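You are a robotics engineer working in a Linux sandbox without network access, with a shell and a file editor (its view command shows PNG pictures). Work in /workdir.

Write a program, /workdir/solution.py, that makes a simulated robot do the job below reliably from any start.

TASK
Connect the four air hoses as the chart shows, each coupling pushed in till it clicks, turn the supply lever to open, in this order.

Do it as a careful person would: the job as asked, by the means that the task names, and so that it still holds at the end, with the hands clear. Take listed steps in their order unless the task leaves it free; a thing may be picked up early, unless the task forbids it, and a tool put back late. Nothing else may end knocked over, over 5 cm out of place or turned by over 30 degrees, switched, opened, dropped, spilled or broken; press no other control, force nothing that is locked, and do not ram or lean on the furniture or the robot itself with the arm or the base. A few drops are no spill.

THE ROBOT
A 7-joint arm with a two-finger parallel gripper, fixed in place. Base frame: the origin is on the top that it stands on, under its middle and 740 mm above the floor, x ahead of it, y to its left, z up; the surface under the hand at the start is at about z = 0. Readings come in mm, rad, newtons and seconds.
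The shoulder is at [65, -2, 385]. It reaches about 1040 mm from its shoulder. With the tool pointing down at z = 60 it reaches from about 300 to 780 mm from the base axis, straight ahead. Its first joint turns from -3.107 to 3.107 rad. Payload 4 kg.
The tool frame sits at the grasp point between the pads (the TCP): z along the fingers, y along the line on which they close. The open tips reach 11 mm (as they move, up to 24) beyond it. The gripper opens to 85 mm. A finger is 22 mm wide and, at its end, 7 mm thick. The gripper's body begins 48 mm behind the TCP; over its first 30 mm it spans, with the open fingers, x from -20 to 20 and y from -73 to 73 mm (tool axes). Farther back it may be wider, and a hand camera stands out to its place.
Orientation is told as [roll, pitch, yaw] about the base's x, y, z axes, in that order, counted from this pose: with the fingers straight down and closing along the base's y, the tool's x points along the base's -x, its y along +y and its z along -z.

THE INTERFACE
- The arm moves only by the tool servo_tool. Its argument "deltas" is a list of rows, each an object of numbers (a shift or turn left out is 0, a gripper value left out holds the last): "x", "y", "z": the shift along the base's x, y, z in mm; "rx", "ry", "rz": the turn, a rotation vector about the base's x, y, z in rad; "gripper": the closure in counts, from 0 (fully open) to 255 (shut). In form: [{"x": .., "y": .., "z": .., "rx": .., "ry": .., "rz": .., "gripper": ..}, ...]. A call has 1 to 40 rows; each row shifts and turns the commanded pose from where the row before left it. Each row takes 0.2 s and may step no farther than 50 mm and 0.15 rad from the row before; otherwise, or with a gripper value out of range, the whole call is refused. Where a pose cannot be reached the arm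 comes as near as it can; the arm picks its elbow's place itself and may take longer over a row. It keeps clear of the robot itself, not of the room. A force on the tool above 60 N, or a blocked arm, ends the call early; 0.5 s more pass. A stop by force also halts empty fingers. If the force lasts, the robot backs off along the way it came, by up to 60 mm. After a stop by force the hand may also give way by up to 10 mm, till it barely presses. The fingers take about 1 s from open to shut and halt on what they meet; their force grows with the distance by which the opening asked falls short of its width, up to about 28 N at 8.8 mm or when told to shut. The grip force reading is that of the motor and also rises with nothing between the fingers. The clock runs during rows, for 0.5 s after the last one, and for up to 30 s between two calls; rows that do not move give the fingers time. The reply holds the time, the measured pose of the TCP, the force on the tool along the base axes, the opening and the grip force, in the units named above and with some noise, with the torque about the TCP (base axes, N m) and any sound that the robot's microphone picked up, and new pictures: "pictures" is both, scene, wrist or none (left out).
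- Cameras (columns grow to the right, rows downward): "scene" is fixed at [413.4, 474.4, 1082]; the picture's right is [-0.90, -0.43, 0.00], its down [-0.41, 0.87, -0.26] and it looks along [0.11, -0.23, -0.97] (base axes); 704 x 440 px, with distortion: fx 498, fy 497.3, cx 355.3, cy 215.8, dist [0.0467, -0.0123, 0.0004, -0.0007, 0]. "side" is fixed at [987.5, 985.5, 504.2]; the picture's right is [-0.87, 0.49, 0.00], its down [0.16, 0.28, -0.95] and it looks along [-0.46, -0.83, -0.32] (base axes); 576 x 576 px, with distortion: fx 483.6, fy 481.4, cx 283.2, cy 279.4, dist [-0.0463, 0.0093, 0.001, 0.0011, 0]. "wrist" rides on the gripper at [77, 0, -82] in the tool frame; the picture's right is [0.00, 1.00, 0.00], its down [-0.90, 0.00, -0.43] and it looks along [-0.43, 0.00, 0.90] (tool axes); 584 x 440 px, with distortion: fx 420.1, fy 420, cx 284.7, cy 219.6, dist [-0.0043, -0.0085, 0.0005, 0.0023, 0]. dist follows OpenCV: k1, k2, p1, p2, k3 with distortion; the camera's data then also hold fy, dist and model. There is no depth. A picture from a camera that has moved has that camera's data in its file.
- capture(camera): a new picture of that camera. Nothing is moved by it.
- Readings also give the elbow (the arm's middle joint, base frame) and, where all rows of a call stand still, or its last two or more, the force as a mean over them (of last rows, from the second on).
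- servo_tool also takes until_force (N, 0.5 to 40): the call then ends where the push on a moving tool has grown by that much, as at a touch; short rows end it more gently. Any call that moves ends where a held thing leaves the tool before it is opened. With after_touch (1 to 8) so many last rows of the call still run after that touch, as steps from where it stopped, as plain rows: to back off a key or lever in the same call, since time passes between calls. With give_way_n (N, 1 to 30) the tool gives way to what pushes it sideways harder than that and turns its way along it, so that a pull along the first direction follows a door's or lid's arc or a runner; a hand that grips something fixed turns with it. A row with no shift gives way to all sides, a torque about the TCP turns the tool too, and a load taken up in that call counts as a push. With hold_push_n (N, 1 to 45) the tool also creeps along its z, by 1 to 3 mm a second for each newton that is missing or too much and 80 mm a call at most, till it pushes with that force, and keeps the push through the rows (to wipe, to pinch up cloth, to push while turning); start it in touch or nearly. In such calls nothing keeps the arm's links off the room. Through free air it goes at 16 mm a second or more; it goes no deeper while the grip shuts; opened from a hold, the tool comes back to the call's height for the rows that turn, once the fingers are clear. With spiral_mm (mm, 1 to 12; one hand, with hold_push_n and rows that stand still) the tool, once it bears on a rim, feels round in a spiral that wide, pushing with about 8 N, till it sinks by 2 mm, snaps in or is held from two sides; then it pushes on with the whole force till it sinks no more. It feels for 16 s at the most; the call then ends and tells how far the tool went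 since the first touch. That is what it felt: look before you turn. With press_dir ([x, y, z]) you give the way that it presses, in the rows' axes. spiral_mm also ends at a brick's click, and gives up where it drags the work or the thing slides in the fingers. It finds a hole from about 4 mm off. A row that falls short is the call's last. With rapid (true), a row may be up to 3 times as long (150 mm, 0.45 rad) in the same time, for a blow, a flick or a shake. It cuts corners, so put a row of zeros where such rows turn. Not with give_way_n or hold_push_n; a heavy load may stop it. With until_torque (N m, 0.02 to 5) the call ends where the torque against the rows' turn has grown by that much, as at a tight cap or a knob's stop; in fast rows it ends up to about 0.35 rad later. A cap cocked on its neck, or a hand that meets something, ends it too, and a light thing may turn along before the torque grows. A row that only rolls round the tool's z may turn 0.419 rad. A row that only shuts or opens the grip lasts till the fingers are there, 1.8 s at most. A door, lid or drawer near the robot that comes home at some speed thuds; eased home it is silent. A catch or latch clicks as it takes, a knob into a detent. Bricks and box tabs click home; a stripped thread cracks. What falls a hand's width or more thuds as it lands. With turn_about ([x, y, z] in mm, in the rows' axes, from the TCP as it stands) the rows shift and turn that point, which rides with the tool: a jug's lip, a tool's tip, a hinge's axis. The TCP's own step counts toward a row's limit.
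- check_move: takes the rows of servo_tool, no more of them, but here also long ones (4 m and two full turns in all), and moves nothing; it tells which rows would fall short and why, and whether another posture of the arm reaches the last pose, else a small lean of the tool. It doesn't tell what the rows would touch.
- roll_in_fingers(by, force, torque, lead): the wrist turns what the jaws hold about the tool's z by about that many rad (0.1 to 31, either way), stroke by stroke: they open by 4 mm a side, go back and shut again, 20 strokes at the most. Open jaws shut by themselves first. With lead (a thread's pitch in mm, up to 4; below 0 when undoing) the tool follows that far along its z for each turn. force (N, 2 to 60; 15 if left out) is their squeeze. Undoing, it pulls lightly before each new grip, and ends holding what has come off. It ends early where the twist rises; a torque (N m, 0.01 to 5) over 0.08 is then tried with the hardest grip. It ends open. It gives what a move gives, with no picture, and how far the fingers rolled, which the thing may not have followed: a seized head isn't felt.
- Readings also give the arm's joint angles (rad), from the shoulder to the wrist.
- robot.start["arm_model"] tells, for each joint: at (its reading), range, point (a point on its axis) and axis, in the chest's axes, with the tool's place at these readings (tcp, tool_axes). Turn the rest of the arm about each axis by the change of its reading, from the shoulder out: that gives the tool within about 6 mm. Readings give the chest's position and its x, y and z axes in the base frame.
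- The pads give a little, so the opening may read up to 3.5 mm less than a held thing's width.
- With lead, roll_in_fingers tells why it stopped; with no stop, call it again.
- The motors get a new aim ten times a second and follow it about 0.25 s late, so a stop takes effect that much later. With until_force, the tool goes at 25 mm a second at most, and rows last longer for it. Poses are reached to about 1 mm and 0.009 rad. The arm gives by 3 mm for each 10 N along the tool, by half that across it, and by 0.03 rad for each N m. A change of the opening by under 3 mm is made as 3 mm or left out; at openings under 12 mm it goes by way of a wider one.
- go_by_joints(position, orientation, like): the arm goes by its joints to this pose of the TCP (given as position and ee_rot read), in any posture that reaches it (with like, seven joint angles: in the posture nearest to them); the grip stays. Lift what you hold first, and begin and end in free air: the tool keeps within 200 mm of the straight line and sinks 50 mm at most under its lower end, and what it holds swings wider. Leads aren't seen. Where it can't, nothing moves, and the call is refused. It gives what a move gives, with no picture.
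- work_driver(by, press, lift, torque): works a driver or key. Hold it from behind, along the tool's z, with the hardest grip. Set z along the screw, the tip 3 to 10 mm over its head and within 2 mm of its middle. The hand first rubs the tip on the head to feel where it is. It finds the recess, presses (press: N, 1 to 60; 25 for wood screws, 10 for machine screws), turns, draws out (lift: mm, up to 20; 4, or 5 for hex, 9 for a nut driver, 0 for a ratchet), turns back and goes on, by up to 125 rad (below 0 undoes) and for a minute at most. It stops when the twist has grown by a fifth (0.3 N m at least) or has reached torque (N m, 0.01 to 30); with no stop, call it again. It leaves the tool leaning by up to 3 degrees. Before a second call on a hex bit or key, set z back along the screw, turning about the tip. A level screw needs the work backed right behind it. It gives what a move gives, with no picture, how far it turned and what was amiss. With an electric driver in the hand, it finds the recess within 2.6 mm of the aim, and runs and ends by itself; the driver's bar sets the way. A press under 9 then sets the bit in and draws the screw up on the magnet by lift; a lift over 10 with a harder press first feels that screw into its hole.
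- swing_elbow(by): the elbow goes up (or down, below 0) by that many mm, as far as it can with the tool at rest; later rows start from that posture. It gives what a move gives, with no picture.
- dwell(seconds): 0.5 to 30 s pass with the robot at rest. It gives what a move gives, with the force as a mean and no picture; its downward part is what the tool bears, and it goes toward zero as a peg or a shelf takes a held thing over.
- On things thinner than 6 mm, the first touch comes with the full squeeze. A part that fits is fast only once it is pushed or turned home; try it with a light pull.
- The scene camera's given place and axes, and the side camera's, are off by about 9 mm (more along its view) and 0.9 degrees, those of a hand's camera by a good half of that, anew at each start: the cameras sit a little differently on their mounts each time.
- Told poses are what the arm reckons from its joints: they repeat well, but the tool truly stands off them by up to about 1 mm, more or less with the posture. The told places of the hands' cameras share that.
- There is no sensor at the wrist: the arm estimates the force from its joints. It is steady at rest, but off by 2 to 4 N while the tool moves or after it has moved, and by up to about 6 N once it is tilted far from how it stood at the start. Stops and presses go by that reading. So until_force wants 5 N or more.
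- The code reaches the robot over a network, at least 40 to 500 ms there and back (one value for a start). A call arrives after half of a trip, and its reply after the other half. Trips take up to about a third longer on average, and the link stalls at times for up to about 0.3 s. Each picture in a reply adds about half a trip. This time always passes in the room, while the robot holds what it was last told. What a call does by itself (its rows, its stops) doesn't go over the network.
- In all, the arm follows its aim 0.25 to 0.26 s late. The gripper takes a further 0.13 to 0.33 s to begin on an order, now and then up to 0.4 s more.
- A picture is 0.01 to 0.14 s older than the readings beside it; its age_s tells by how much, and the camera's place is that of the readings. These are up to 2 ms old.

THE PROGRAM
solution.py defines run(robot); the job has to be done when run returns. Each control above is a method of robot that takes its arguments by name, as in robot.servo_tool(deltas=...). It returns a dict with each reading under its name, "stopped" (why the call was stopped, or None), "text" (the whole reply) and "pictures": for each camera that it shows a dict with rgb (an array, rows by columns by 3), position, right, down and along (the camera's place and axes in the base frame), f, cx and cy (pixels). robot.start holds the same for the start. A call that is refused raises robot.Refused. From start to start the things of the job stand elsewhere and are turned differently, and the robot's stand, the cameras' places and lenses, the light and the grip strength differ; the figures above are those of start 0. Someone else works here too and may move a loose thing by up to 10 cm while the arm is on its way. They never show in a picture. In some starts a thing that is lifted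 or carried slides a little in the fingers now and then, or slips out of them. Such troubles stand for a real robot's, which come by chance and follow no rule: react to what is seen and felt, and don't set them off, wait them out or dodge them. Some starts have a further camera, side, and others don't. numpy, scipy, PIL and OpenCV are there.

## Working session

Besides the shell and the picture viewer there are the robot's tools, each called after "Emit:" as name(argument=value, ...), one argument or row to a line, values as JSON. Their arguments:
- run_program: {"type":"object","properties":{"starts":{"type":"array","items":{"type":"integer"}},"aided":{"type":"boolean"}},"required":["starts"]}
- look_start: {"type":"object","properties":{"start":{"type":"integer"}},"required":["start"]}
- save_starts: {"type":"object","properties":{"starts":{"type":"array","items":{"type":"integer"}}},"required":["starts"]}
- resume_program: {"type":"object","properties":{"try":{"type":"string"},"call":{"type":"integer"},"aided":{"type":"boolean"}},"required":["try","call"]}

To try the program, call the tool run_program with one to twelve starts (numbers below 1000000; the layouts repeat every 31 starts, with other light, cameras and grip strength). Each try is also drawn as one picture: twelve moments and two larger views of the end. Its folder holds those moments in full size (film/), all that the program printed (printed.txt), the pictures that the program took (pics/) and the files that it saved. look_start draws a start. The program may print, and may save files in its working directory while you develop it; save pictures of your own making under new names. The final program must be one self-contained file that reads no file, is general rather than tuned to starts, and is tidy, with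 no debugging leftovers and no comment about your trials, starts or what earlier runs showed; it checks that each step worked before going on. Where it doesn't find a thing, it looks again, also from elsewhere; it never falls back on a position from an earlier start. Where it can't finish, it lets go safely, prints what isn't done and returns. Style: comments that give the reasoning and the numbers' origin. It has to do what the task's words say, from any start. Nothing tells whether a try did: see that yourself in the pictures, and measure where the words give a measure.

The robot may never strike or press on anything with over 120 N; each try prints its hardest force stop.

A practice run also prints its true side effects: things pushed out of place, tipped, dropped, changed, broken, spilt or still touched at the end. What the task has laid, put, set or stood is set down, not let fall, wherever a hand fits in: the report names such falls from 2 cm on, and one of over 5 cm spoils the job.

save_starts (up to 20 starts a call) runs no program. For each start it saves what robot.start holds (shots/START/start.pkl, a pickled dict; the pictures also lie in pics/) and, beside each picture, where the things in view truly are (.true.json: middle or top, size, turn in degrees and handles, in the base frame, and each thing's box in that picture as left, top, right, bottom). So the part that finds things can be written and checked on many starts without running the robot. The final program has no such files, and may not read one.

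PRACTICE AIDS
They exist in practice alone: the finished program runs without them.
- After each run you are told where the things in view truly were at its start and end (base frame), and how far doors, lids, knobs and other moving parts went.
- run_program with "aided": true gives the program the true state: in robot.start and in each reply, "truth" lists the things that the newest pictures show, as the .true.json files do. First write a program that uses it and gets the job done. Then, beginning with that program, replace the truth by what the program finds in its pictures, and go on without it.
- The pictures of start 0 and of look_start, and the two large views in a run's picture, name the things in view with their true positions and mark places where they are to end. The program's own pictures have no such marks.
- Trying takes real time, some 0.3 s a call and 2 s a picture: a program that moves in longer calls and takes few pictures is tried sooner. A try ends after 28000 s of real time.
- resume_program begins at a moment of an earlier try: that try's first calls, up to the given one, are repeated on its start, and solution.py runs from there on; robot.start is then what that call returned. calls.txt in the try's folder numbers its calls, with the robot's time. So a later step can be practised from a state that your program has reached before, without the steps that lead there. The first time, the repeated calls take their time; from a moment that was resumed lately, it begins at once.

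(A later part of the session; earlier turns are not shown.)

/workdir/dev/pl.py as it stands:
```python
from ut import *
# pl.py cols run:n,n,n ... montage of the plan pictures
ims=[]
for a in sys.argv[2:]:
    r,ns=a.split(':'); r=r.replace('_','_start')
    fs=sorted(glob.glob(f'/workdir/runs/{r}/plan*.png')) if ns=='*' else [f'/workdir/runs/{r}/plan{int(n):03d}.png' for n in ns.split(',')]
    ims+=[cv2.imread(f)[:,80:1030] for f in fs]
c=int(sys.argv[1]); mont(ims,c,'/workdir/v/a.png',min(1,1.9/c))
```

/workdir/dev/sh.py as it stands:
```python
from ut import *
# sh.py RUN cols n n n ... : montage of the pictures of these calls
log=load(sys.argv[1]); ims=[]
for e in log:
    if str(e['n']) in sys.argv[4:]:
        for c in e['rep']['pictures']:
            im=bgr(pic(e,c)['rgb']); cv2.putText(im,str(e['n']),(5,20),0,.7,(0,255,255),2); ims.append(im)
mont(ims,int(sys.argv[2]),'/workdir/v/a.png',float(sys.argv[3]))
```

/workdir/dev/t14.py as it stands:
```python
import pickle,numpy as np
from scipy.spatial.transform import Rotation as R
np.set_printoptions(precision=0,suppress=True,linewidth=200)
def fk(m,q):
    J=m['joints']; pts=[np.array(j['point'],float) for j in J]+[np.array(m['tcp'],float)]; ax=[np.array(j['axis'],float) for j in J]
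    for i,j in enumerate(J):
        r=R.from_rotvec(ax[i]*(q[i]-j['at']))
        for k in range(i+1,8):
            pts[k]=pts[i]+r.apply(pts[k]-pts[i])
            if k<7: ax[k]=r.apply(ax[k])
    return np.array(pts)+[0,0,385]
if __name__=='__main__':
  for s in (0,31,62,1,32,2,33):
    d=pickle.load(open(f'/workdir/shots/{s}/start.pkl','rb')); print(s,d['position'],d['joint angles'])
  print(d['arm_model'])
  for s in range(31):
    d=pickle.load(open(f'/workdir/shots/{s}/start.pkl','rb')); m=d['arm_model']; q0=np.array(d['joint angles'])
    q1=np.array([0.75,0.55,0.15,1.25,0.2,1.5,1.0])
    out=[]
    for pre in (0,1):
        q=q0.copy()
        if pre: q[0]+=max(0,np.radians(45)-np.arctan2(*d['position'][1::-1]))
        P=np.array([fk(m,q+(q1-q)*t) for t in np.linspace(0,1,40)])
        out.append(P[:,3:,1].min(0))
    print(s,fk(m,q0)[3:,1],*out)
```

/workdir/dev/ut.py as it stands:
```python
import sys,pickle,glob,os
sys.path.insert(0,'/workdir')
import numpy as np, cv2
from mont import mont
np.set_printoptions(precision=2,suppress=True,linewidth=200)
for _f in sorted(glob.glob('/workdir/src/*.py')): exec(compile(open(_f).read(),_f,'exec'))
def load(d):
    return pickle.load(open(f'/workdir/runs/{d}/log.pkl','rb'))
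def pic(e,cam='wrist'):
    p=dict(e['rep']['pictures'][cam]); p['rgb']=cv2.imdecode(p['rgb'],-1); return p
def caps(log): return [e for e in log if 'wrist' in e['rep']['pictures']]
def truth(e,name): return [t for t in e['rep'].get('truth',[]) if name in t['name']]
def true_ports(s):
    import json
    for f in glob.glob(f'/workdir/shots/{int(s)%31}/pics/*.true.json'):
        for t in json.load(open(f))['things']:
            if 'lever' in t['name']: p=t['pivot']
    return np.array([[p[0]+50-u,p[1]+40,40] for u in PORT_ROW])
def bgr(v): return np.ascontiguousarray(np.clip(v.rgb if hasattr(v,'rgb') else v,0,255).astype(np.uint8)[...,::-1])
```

```bash
cd /workdir/dev && python pl.py 3 024_29:44,67,88,111,132,155,181,204,227,250,289,328 && cp ../v/a.png ../v/b.png && python pl.py 3 024_29:354,376,398,433,472,488,507,535,557,582,647,667,696,798 && grep -v push ../runs/024_start29/notes.txt | cut -c1-220
```

```text
26 38.6 ports [670.3  60.5  39.9 469.2  60.7  40.  230.3  60.9  40. ] [3 3 5 5 4 5 3 2]
44 61.6 PLAN [('blu', None, 1530), ('red', None, 611), ('yel', None, 1999), ('bla', None, 915)] -> ('red', None)
47 67.6 confirm [0. 0. 0.] 0.0 0.0 158.92
52 75.8 grip 4.0 [-0.2 -0.5  0.1  0.   0.  -0. ] [-0.3  0.4  1.9]
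67 104.2 PLAN [('blu', None, 1216), ('red', None, 1207), ('yel', None, 2025), ('bla', None, 905)] -> ('black', None)
71 113.2 confirm [ 0.4 -3.   0. ] -3.0 0.0 8.2
75 120.3 take failed [-0.  -0.5  4.   0.  -0.   0. ] [-0.4  0.7  1.6] stopped in row 2: the force on the tool changed by as much as was asked; the commanded pose now lies on the row's line, as far along as the tool got
88 141.1 PLAN [('blu', None, 616), ('red', None, 1207), ('yel', None, 2011), ('bla', None, 1036)] -> ('blue', None)
91 148.9 confirm [-0.1 -0.5  0. ] 0.0 0.0 139.65
96 156.9 grip 4.4 [ 0.3  0.2 -0.2  0.   0.  -0. ] [1.2 0.7 1.1]
111 185.0 PLAN [('blu', None, 1220), ('red', None, 2109), ('yel', None, 2029), ('bla', None, 991)] -> ('black', None)
115 193.2 confirm [ 0.7 -5.5  0. ] -3.0 0.0 5.73
119 201.1 take failed [-0.  -0.2  3.6  0.   0.  -0. ] [0.4 0.1 2.3] stopped in row 2: the force on the tool changed by as much as was asked; the commanded pose now lies on the row's line, as far along as the tool got
132 222.5 PLAN [('blu', None, 1220), ('red', None, 2109), ('yel', None, 2064), ('bla', None, 1461)] -> ('blue', None)
136 230.4 confirm [ 0. -1.  0.] 0.0 0.0 357.02
141 238.5 grip 4.4 [ 0.1  0.5 -0.2 -0.   0.  -0. ] [1.1 1.5 0.2]
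155 266.6 PLAN [('blu', None, 916), ('red', None, 1207), ('yel', None, 2036), ('bla', None, 1518)] -> ('blue', None)
158 273.9 confirm [-0.3 -1.   0. ] -3.0 0.0 218.69
164 283.3 grip 3.5 [ 0.3  0.7 -0.1  0.   0.  -0. ] [0.2 0.3 0.2]
181 313.0 PLAN [('blu', 1, 1833), ('red', None, 1206), ('yel', None, 2023), ('bla', None, 1533)] -> ('red', None)
185 320.0 confirm [-0.2 -0.5  0. ] 0.0 0.0 244.03
190 328.9 grip 4.4 [ 0.2  0.  -0.1  0.  -0.   0. ] [0.3 1.4 0.6]
204 356.6 PLAN [('blu', 1, 1807), ('red', None, 1509), ('yel', None, 2050), ('bla', None, 1476)] -> ('black', None)
208 366.3 confirm [ 0.4 -5.5  0. ] 0.0 0.0 12.62
214 376.8 take failed [-0.5  0.2  3.6  0.   0.   0. ] [-0.1  0.9  2.2] stopped in row 2: the force on the tool changed by as much as was asked; the commanded pose now lies on the row's line, as far along as the tool got
227 396.8 PLAN [('blu', 1, 1807), ('red', None, 1509), ('yel', None, 2045), ('bla', None, 1881)] -> ('red', None)
230 405.2 confirm [0. 0. 0.] -3.0 0.0 223.06
236 414.3 grip 4.4 [-0.4 -0.4 -0.2  0.   0.   0. ] [-0.4  1.3  0.8]
250 440.8 PLAN [('blu', 1, 1807), ('red', 6, 1819), ('yel', None, 2021), ('bla', None, 1862)] -> ('blue', 1)
254 449.8 confirm [-0.2 -0.   0. ] -0.08 0.0 133.95
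259 457.9 grip 11.7 [-0.2  0.3 -0.3  0.   0.   0. ] [ 0.9  0.9 -0.1]
266 469.3 miss 13.24 []
289 502.8 PLAN [('blu', 2, 9), ('red', None, 1206), ('yel', None, 2057), ('bla', None, 1339)] -> ('blue', 2)
292 509.2 confirm [-0.8  0.8  0. ] 0.97 0.0 215.79
297 517.0 grip 11.7 [-0.3  0.2 -0.6  0.  -0.   0. ] [1.3 1.3 0.8]
304 528.5 miss 12.47 []
328 558.8 PLAN [('red', None, 1206), ('yel', None, 2025), ('bla', None, 2229)] -> ('red', None)
332 567.0 confirm [0. 0. 0.] 3.0 0.0 53.09
337 575.4 grip 4.4 [ 0.2  0.8 -0.8 -0.  -0.   0. ] [-0.3 -0.1  0.7]
354 608.7 PLAN [('red', None, 1207), ('yel', None, 2018), ('bla', None, 2146)] -> ('red', None)
357 615.2 confirm [-0.2 -1.   0. ] 0.0 0.0 223.59
362 623.1 grip 4.4 [-0.2  0.2 -0.5  0.   0.   0. ] [-0.5  0.1  1.6]
376 650.6 PLAN [('red', None, 1507), ('yel', None, 2030), ('bla', None, 2235)] -> ('red', None)
379 657.1 confirm [-0.1 -0.5  0. ] 0.0 0.0 249.59
384 665.8 grip 4.4 [-0.5 -0.4 -0.2 -0.  -0.   0. ] [0.8 0.2 0.8]
398 693.1 PLAN [('red', 3, 1809), ('yel', None, 2014), ('bla', None, 2195)] -> ('red', 3)
403 703.1 confirm [-0.3 -0.8  0. ] 0.18 0.0 173.81
408 710.9 grip 11.7 [ 0.5 -0.3 -0.2 -0.   0.   0. ] [1.7 0.3 0.5]
433 749.6 PLAN [('red', 6, 9), ('yel', None, 1997), ('bla', None, 2225)] -> ('red', 6)
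436 756.6 confirm [ 0.2 -0.1  0. ] -0.3 0.0 102.02
441 764.7 grip 11.7 [-0.1  0.4 -0.5 -0.  -0.  -0. ] [1.2 0.4 1.5]
448 776.1 miss 12.52 []
472 810.5 PLAN [('yel', None, 2110), ('bla', None, 2206)] -> ('yellow', None)
475 816.1 confirm [-0. -2.  0.] 3.0 0.0 3.56
480 824.4 take failed [ 0.4 -0.9  5.   0.   0.   0. ] [0.2 1.  0.2] stopped in row 2: the force on the tool changed by as much as was asked; the commanded pose now lies on the row's line, as far along as the tool got
488 836.7 PLAN [('yel', None, 2226), ('bla', None, 2226)] -> ('yellow', None)
491 842.3 confirm [-0.2 -2.   0. ] 0.0 0.0 5.52
495 848.5 take failed [ 0.6  0.2 11.1  0.   0.   0. ] [ 1.3 -0.1  0.5] stopped in row 1: the force on the tool changed by as much as was asked; the commanded pose now lies on the row's line, as far along as the tool got
507 866.4 PLAN [('yel', None, 2620), ('bla', None, 2226)] -> ('black', None)
511 874.0 confirm [ 0.3 -3.5  0. ] 0.0 0.0 2.77
517 884.5 grip 4.4 [ 0.8 -0.3 -0.6  0.  -0.  -0. ] [ 0.1  0.6 -0.8]
535 918.7 PLAN [('yel', None, 2447), ('bla', None, 1207)] -> ('black', None)
537 922.4 confirm [-0.5 -0.2  0. ] 0.0 0.0 199.96
542 930.4 grip 4.4 [ 0.3  0.4  0.  -0.   0.  -0. ] [ 1.4 -0.4  1. ]
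557 958.5 PLAN [('yel', None, 2446), ('bla', None, 1507)] -> ('black', None)
560 964.7 confirm [-0.2 -0.4  0. ] 0.0 0.0 252.44
566 974.1 grip 4.4 [-0.3  0.1 -0.2 -0.   0.   0. ] [ 1.1 -0.3  1.2]
582 1005.2 PLAN [('yel', None, 2452), ('bla', 4, 1809)] -> ('black', 4)
584 1009.2 confirm [0.7 1.  0. ] -0.08 0.0 223.27
589 1016.9 grip 11.7 [ 0.4  0.1 -0.7  0.   0.   0. ] [0.1 0.  1.6]
612 1052.9 PLAN [('yel', None, 2114), ('bla', 0, 11)] -> ('black', 0)
614 1056.3 confirm [ 0.6 -0.4  0. ] 0.91 0.0 244.3
619 1064.5 grip 11.7 [0.1 0.3 0.3 0.  0.  0. ] [ 0.6 -0.4  1.2]
647 1110.0 PLAN [('yel', None, 2715)] -> ('yellow', None)
650 1116.3 confirm [-0.1 -1.5  0. ] 0.0 0.0 6.23
655 1125.1 grip 4.4 [-0.5  0.4 -0.7  0.   0.   0. ] [ 0.  -1.2  3.1]
667 1146.9 PLAN [('yel', None, 2114)] -> ('yellow', None)
670 1153.7 confirm [ 0.4 -0.9  0. ] 3.0 0.0 19.8
677 1166.0 grip 4.4 [-0.3  0.5 -0.4  0.  -0.  -0. ] [ 0.3 -0.8  1.6]
696 1202.8 PLAN [('yel', 5, 630)] -> ('yellow', 5)
701 1212.2 confirm [-0.3 -0.5  0. ] 0.38 0.0 149.83
706 1220.4 grip 11.2 [ 0.3  0.1 -0.8  0.   0.  -0. ] [0.6 0.7 0.7]
714 1235.1 miss 12.43 []
719 1240.3 miss 12.43 []
724 1245.4 miss 11.93 []
729 1250.5 miss 11.53 []
736 1258.2 miss 11.13 []
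743 1265.5 miss 11.33 []
750 1272.8 miss 11.03 []
757 1280.1 miss 10.43 []
764 1287.3 miss 10.63 []
772 1296.1 miss 10.43 []
781 1307.7 sway
782 1309.1 sway
783 1310.4 sway
784 1311.9 sway
798 1332.0 PLAN [('yel', 7, 9)] -> ('yellow', 7)
801 1339.7 confirm [-0.2 -0.2  0. ] -0.36 0.0 72.46
806 1347.5 grip 11.7 [-0.3  0.  -0.1 -0.   0.  -0. ] [ 1.2 -0.2  0.1]
824 1374.8 check 0 28.25
824 1374.8 check 1 27.75
826 1377.2 check 2 29.75
826 1377.2 check 3 27.25
826 1377.2 check 4 27.75
826 1377.2 check 5 27.75
828 1380.1 check 6 27.75
828 1380.1 check 7 26.75
830 1383.1 lever (array([399.7,  21. , 110. ]), np.float64(-0.007328181787208593))
838 1399.0 turned [ 1.4 -1.5 -0.4 -0.  -0.   0. ] [ 4.3 -4.5  2.2] [-0.31, 0.37, -0.88] None None
842 1403.3 lever (array([400.4,  20.7, 110. ]), np.float64(1.5702505106053821))
```

View /workdir/v/b.png

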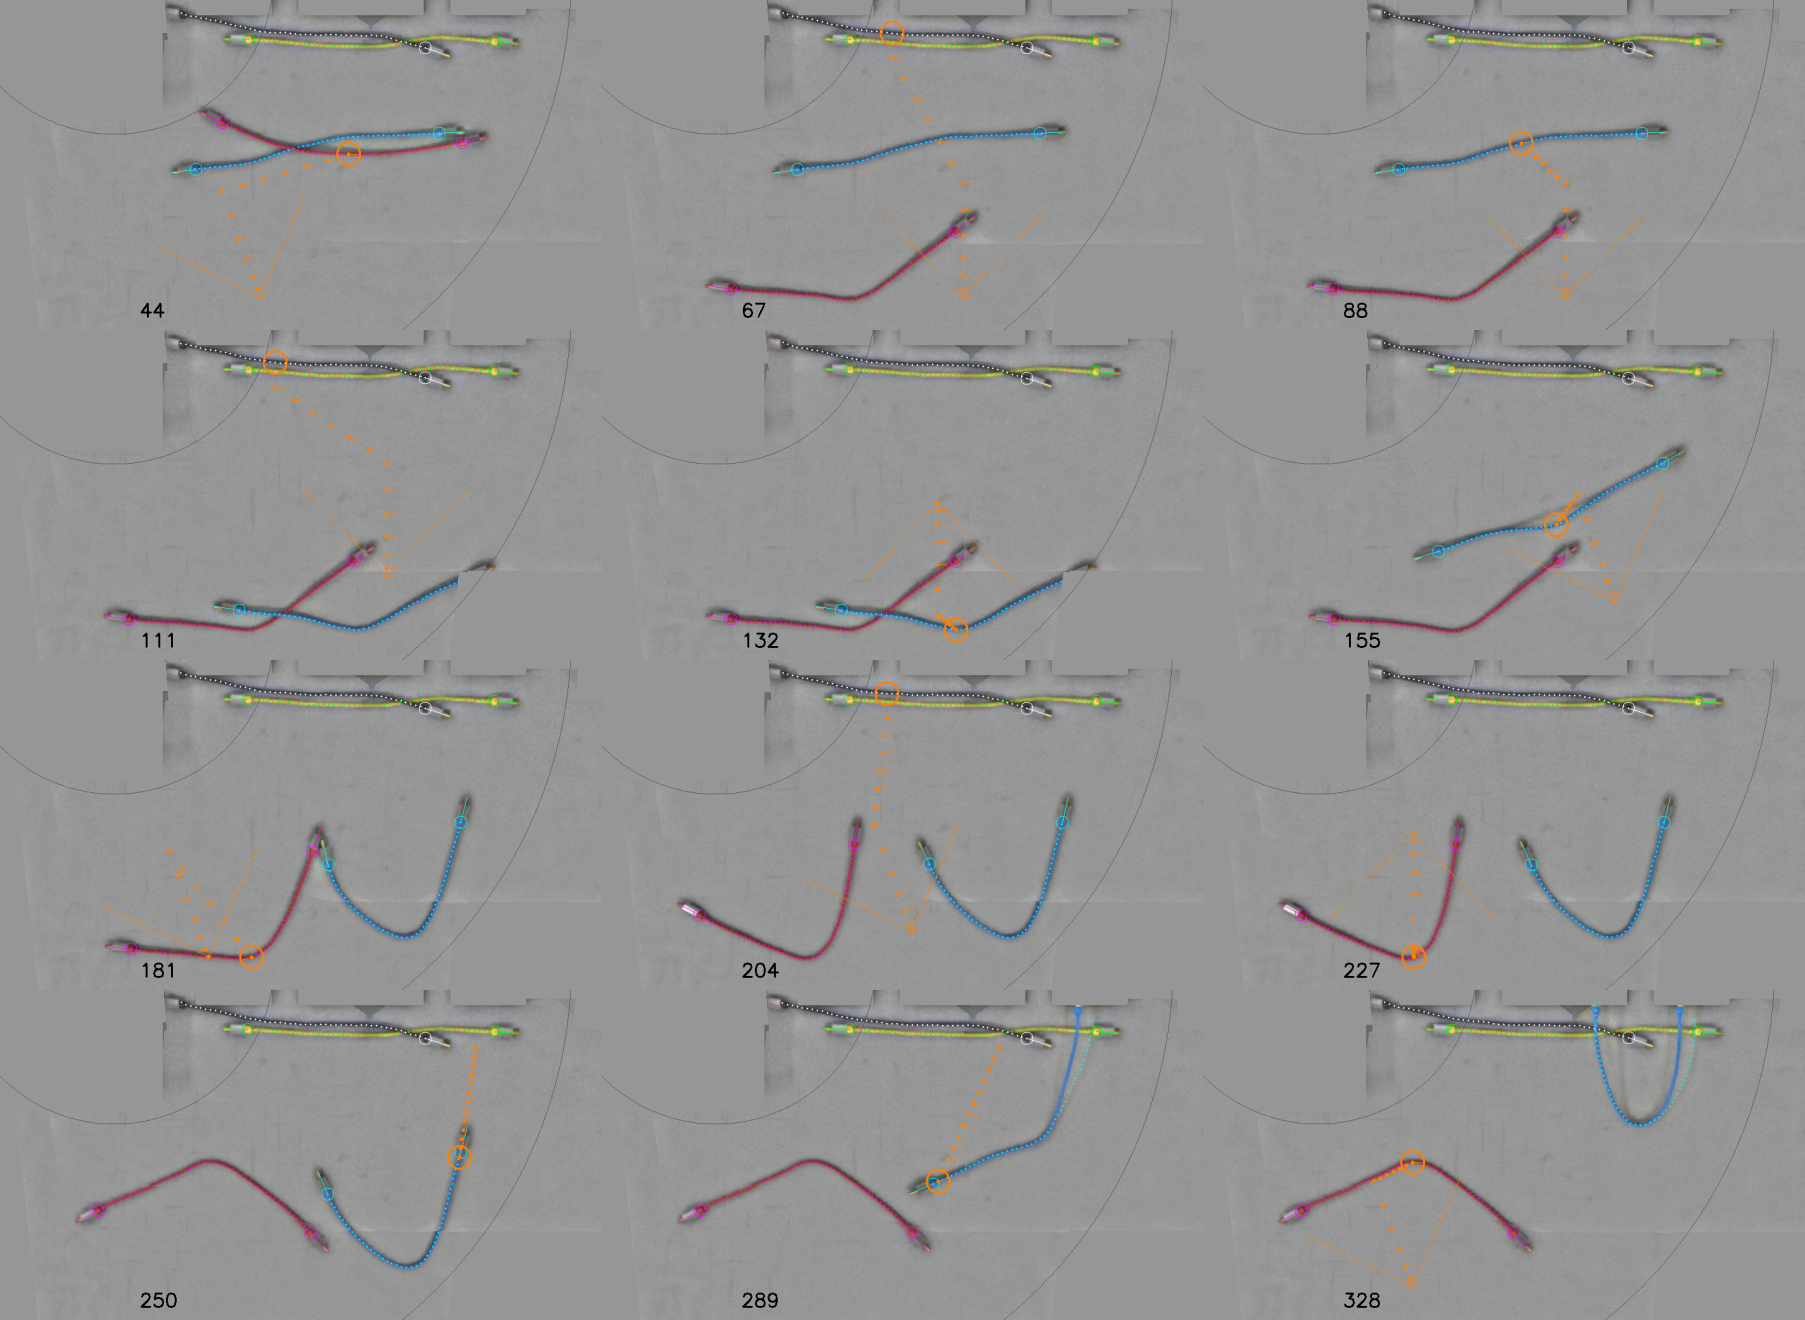

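View /workdir/v/a.png

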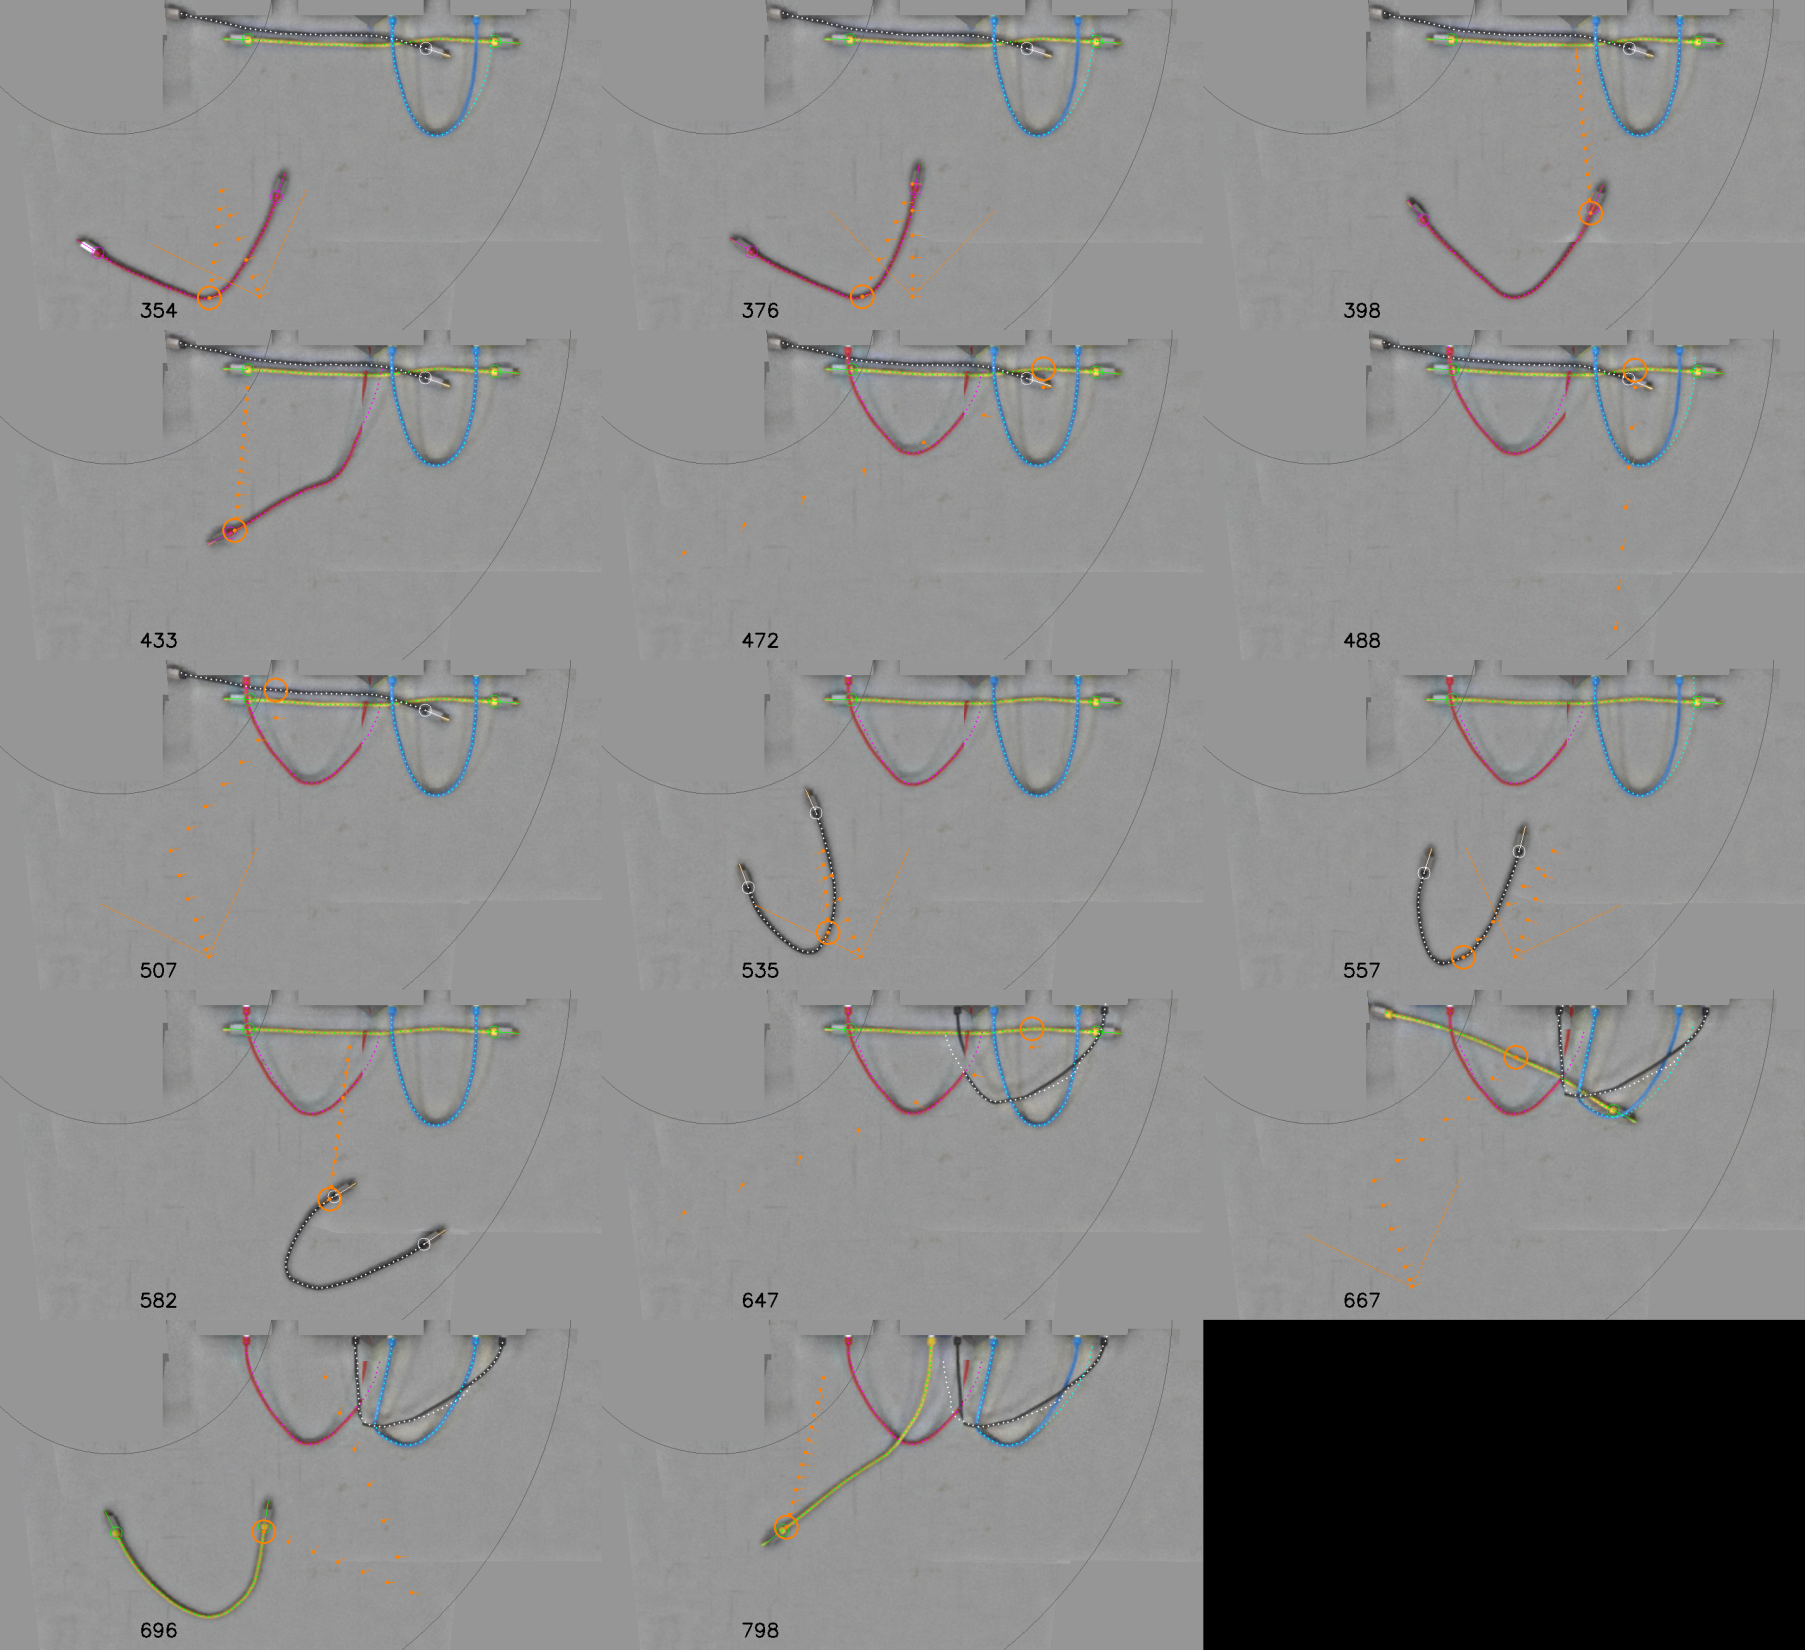

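```bash
cd /workdir/dev && python - <<'EOF'
import re
s=open('t14.py').read()
s=s[:s.index('def fk')]+'''def fk(m,q):
    pts=[np.array(p,float) for p in m['point']]+[np.array(m['tcp'],float)]; ax=[np.array(a,float) for a in m['axis']]
    for i in range(7):
        r=R.from_rotvec(ax[i]*(q[i]-m['at'][i]))
        for k in range(i+1,8):
            pts[k]=pts[i]+r.apply(pts[k]-pts[i])
            if k<7: ax[k]=r.apply(ax[k])
    return np.array(pts)+[0,0,385]
if __name__=='__main__':
'''+s[s.index('  for s in range(31)'):]
open('t14.py','w').write(s)
EOF
python t14.py; grep -E "miss|grip|carry" ../runs/024_start53/notes.txt | cut -c1-100; python sh.py 024_start29 4 0.8 266 304 448 714 719 729 743 772; cp ../v/a.png ../v/b.png
```

```text
0 [127. 319. 416. 416. 416.] [127. 267. 326. 274. 231.] [127. 267. 326. 274. 231.]
1 [101. 286. 380. 379. 379.] [101. 267. 326. 274. 231.] [101. 267. 326. 274. 231.]
2 [-20. 115. 181. 182. 182.] [-20. 115. 181. 182. 182.] [ 19. 197. 287. 274. 231.]
3 [-56.  69. 131. 130. 130.] [-56.  69. 131. 130. 130.] [ 57. 248. 326. 274. 231.]
4 [128. 306. 395. 395. 395.] [128. 267. 326. 274. 231.] [128. 267. 326. 274. 231.]
5 [ 70. 229. 308. 308. 308.] [ 70. 229. 308. 274. 231.] [ 72. 233. 313. 274. 231.]
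6 [ -54. -190. -261. -260. -260.] [ -54. -190. -261. -260. -260.] [ 73. 202. 265. 266. 231.]
7 [-13. 116. 178. 178. 178.] [-13. 116. 178. 178. 178.] [ 63. 247. 326. 274. 231.]
8 [ 61. 222. 301. 302. 302.] [ 61. 222. 301. 274. 231.] [ 62. 225. 306. 274. 231.]
9 [ 46. -31. -73. -72. -73.] [ 46. -31. -73. -72. -73.] [ 92. 204. 259. 259. 231.]
10 [ 94. 266. 352. 352. 352.] [ 94. 266. 326. 274. 231.] [ 94. 266. 326. 274. 231.]
11 [  -2. -118. -180. -180. -180.] [  -2. -118. -180. -180. -180.] [112. 218. 269. 270. 230.]
12 [-213.  -61.   15.   15.   15.] [-213.  -61.   15.   15.   15.] [-101.   98.  198.  212.  222.]
13 [-18. 110. 173. 173. 173.] [-18. 110. 173. 173. 173.] [ 12. 188. 275. 273. 231.]
14 [  71.  -45. -107. -107. -107.] [  71.  -45. -107. -107. -107.] [146. 233. 270. 270. 230.]
15 [-52.  60. 115. 115. 115.] [-52.  60. 115. 115. 115.] [ 22. 208. 301. 274. 230.]
16 [ 88. 260. 346. 346. 346.] [ 88. 260. 326. 274. 231.] [ 88. 260. 326. 274. 231.]
17 [-92.   0.  45.  45.  45.] [-92.   0.  45.  45.  45.] [ 11. 201. 296. 274. 231.]
18 [100. 242. 312. 312. 312.] [100. 242. 312. 274. 230.] [126. 267. 326. 274. 230.]
19 [ 66. -23. -71. -71. -71.] [ 66. -23. -71. -71. -71.] [146. 264. 309. 274. 231.]
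20 [-74.  39.  94.  94.  95.] [-74.  39.  94.  94.  95.] [ 41. 225. 317. 274. 231.]
21 [ -6. -63. -96. -96. -96.] [ -6. -63. -96. -96. -96.] [ 74. 209. 275. 274. 230.]
22 [ -41. -175. -246. -246. -246.] [ -41. -175. -246. -246. -246.] [ 79. 205. 267. 267. 231.]
23 [103. 293. 388. 388. 388.] [103. 267. 326. 274. 231.] [103. 267. 326. 274. 231.]
24 [ 68. 234. 316. 316. 316.] [ 68. 234. 316. 274. 230.] [ 68. 234. 316. 274. 230.]
25 [203.  41. -43. -43. -43.] [-20.  -9. -43. -43. -43.] [ -9.  66.  99. 140. 172.]
26 [100. 275. 362. 362. 361.] [100. 267. 326. 274. 230.] [100. 267. 326. 274. 230.]
27 [119. 309. 404. 404. 405.] [119. 267. 326. 274. 230.] [119. 267. 326. 274. 230.]
28 [ 71. 230. 309. 309. 309.] [ 71. 230. 309. 274. 231.] [ 75. 240. 322. 274. 231.]
29 [103. 290. 383. 384. 384.] [103. 267. 326. 274. 231.] [103. 267. 326. 274. 231.]
30 [210.  47. -37. -37. -37.] [-19. -15. -37. -37. -37.] [ -8.  57.  84. 125. 158.]
48 85.1 grip 4.4 [ 0.1  0.2 -0.2  0.   0.  -0. ] [0.2 0.9 0.8]
72 132.0 grip 4.1 [ 0.2  0.3 -0.7 -0.  -0.   0. ] [-0.3  1.9  0.8]
97 180.0 grip 4.1 [-0.3  0.1 -0.2 -0.   0.  -0. ] [1.  0.4 0.6]
124 232.5 grip 11.6 [-0.4  0.6 -0.5 -0.  -0.   0. ] [ 1.2  0.3 -0.1]
160 295.3 grip 11.6 [-0.2  0.1 -0.5  0.   0.  -0. ] [ 0.5  1.5 -0.5]
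189 341.9 grip 11.6 [ 0.1 -0.4  0.   0.   0.  -0. ] [ 0.5 -0.3  1.8]
223 397.3 grip 11.6 [ 0.1  0.  -0.7  0.   0.  -0. ] [1.3 0.1 0.2]
265 469.4 grip 11.6 [ 0.5  0.3 -0.2  0.  -0.  -0. ] [1.4 0.6 0.7]
301 532.6 grip 11.2 [-0.3 -0.1 -0.5  0.   0.   0. ] [0.5 0.3 0.5]
312 551.8 miss 9.7 []
319 559.7 miss 10.6 []
326 567.9 miss 10.4 []
333 575.9 miss 10.6 []
340 583.9 miss 10.39 []
348 593.2 miss 9.59 []
355 601.3 miss 9.9 []
362 609.2 miss 9.79 []
369 617.6 miss 9.4 []
379 630.3 miss -8.61 []
389 642.9 miss -7.61 []
393 651.1 carry failed 11.2 None
416 690.9 grip 4.1 [ 0.2  0.7 -0.7 -0.  -0.   0. ] [ 0.6 -0.2  0.5]
446 747.0 grip 11.6 [ 0.8  0.1 -0.7  0.  -0.   0. ] [1.2 0.8 0.3]
479 802.1 grip 11.6 [ 0.5  0.6 -0.2 -0.   0.  -0. ] [ 0.1 -0.1  0.5]
514 862.5 grip 4.1 [-0.1  0.3 -0.4 -0.   0.  -0. ] [ 1.5 -0.4 -0.2]
541 913.8 grip 11.6 [ 0.6 -0.3  0.6 -0.   0.  -0. ] [ 0.9  0.  -0.4]
549 928.0 miss 13.13 []
554 933.6 miss 13.23 []
```

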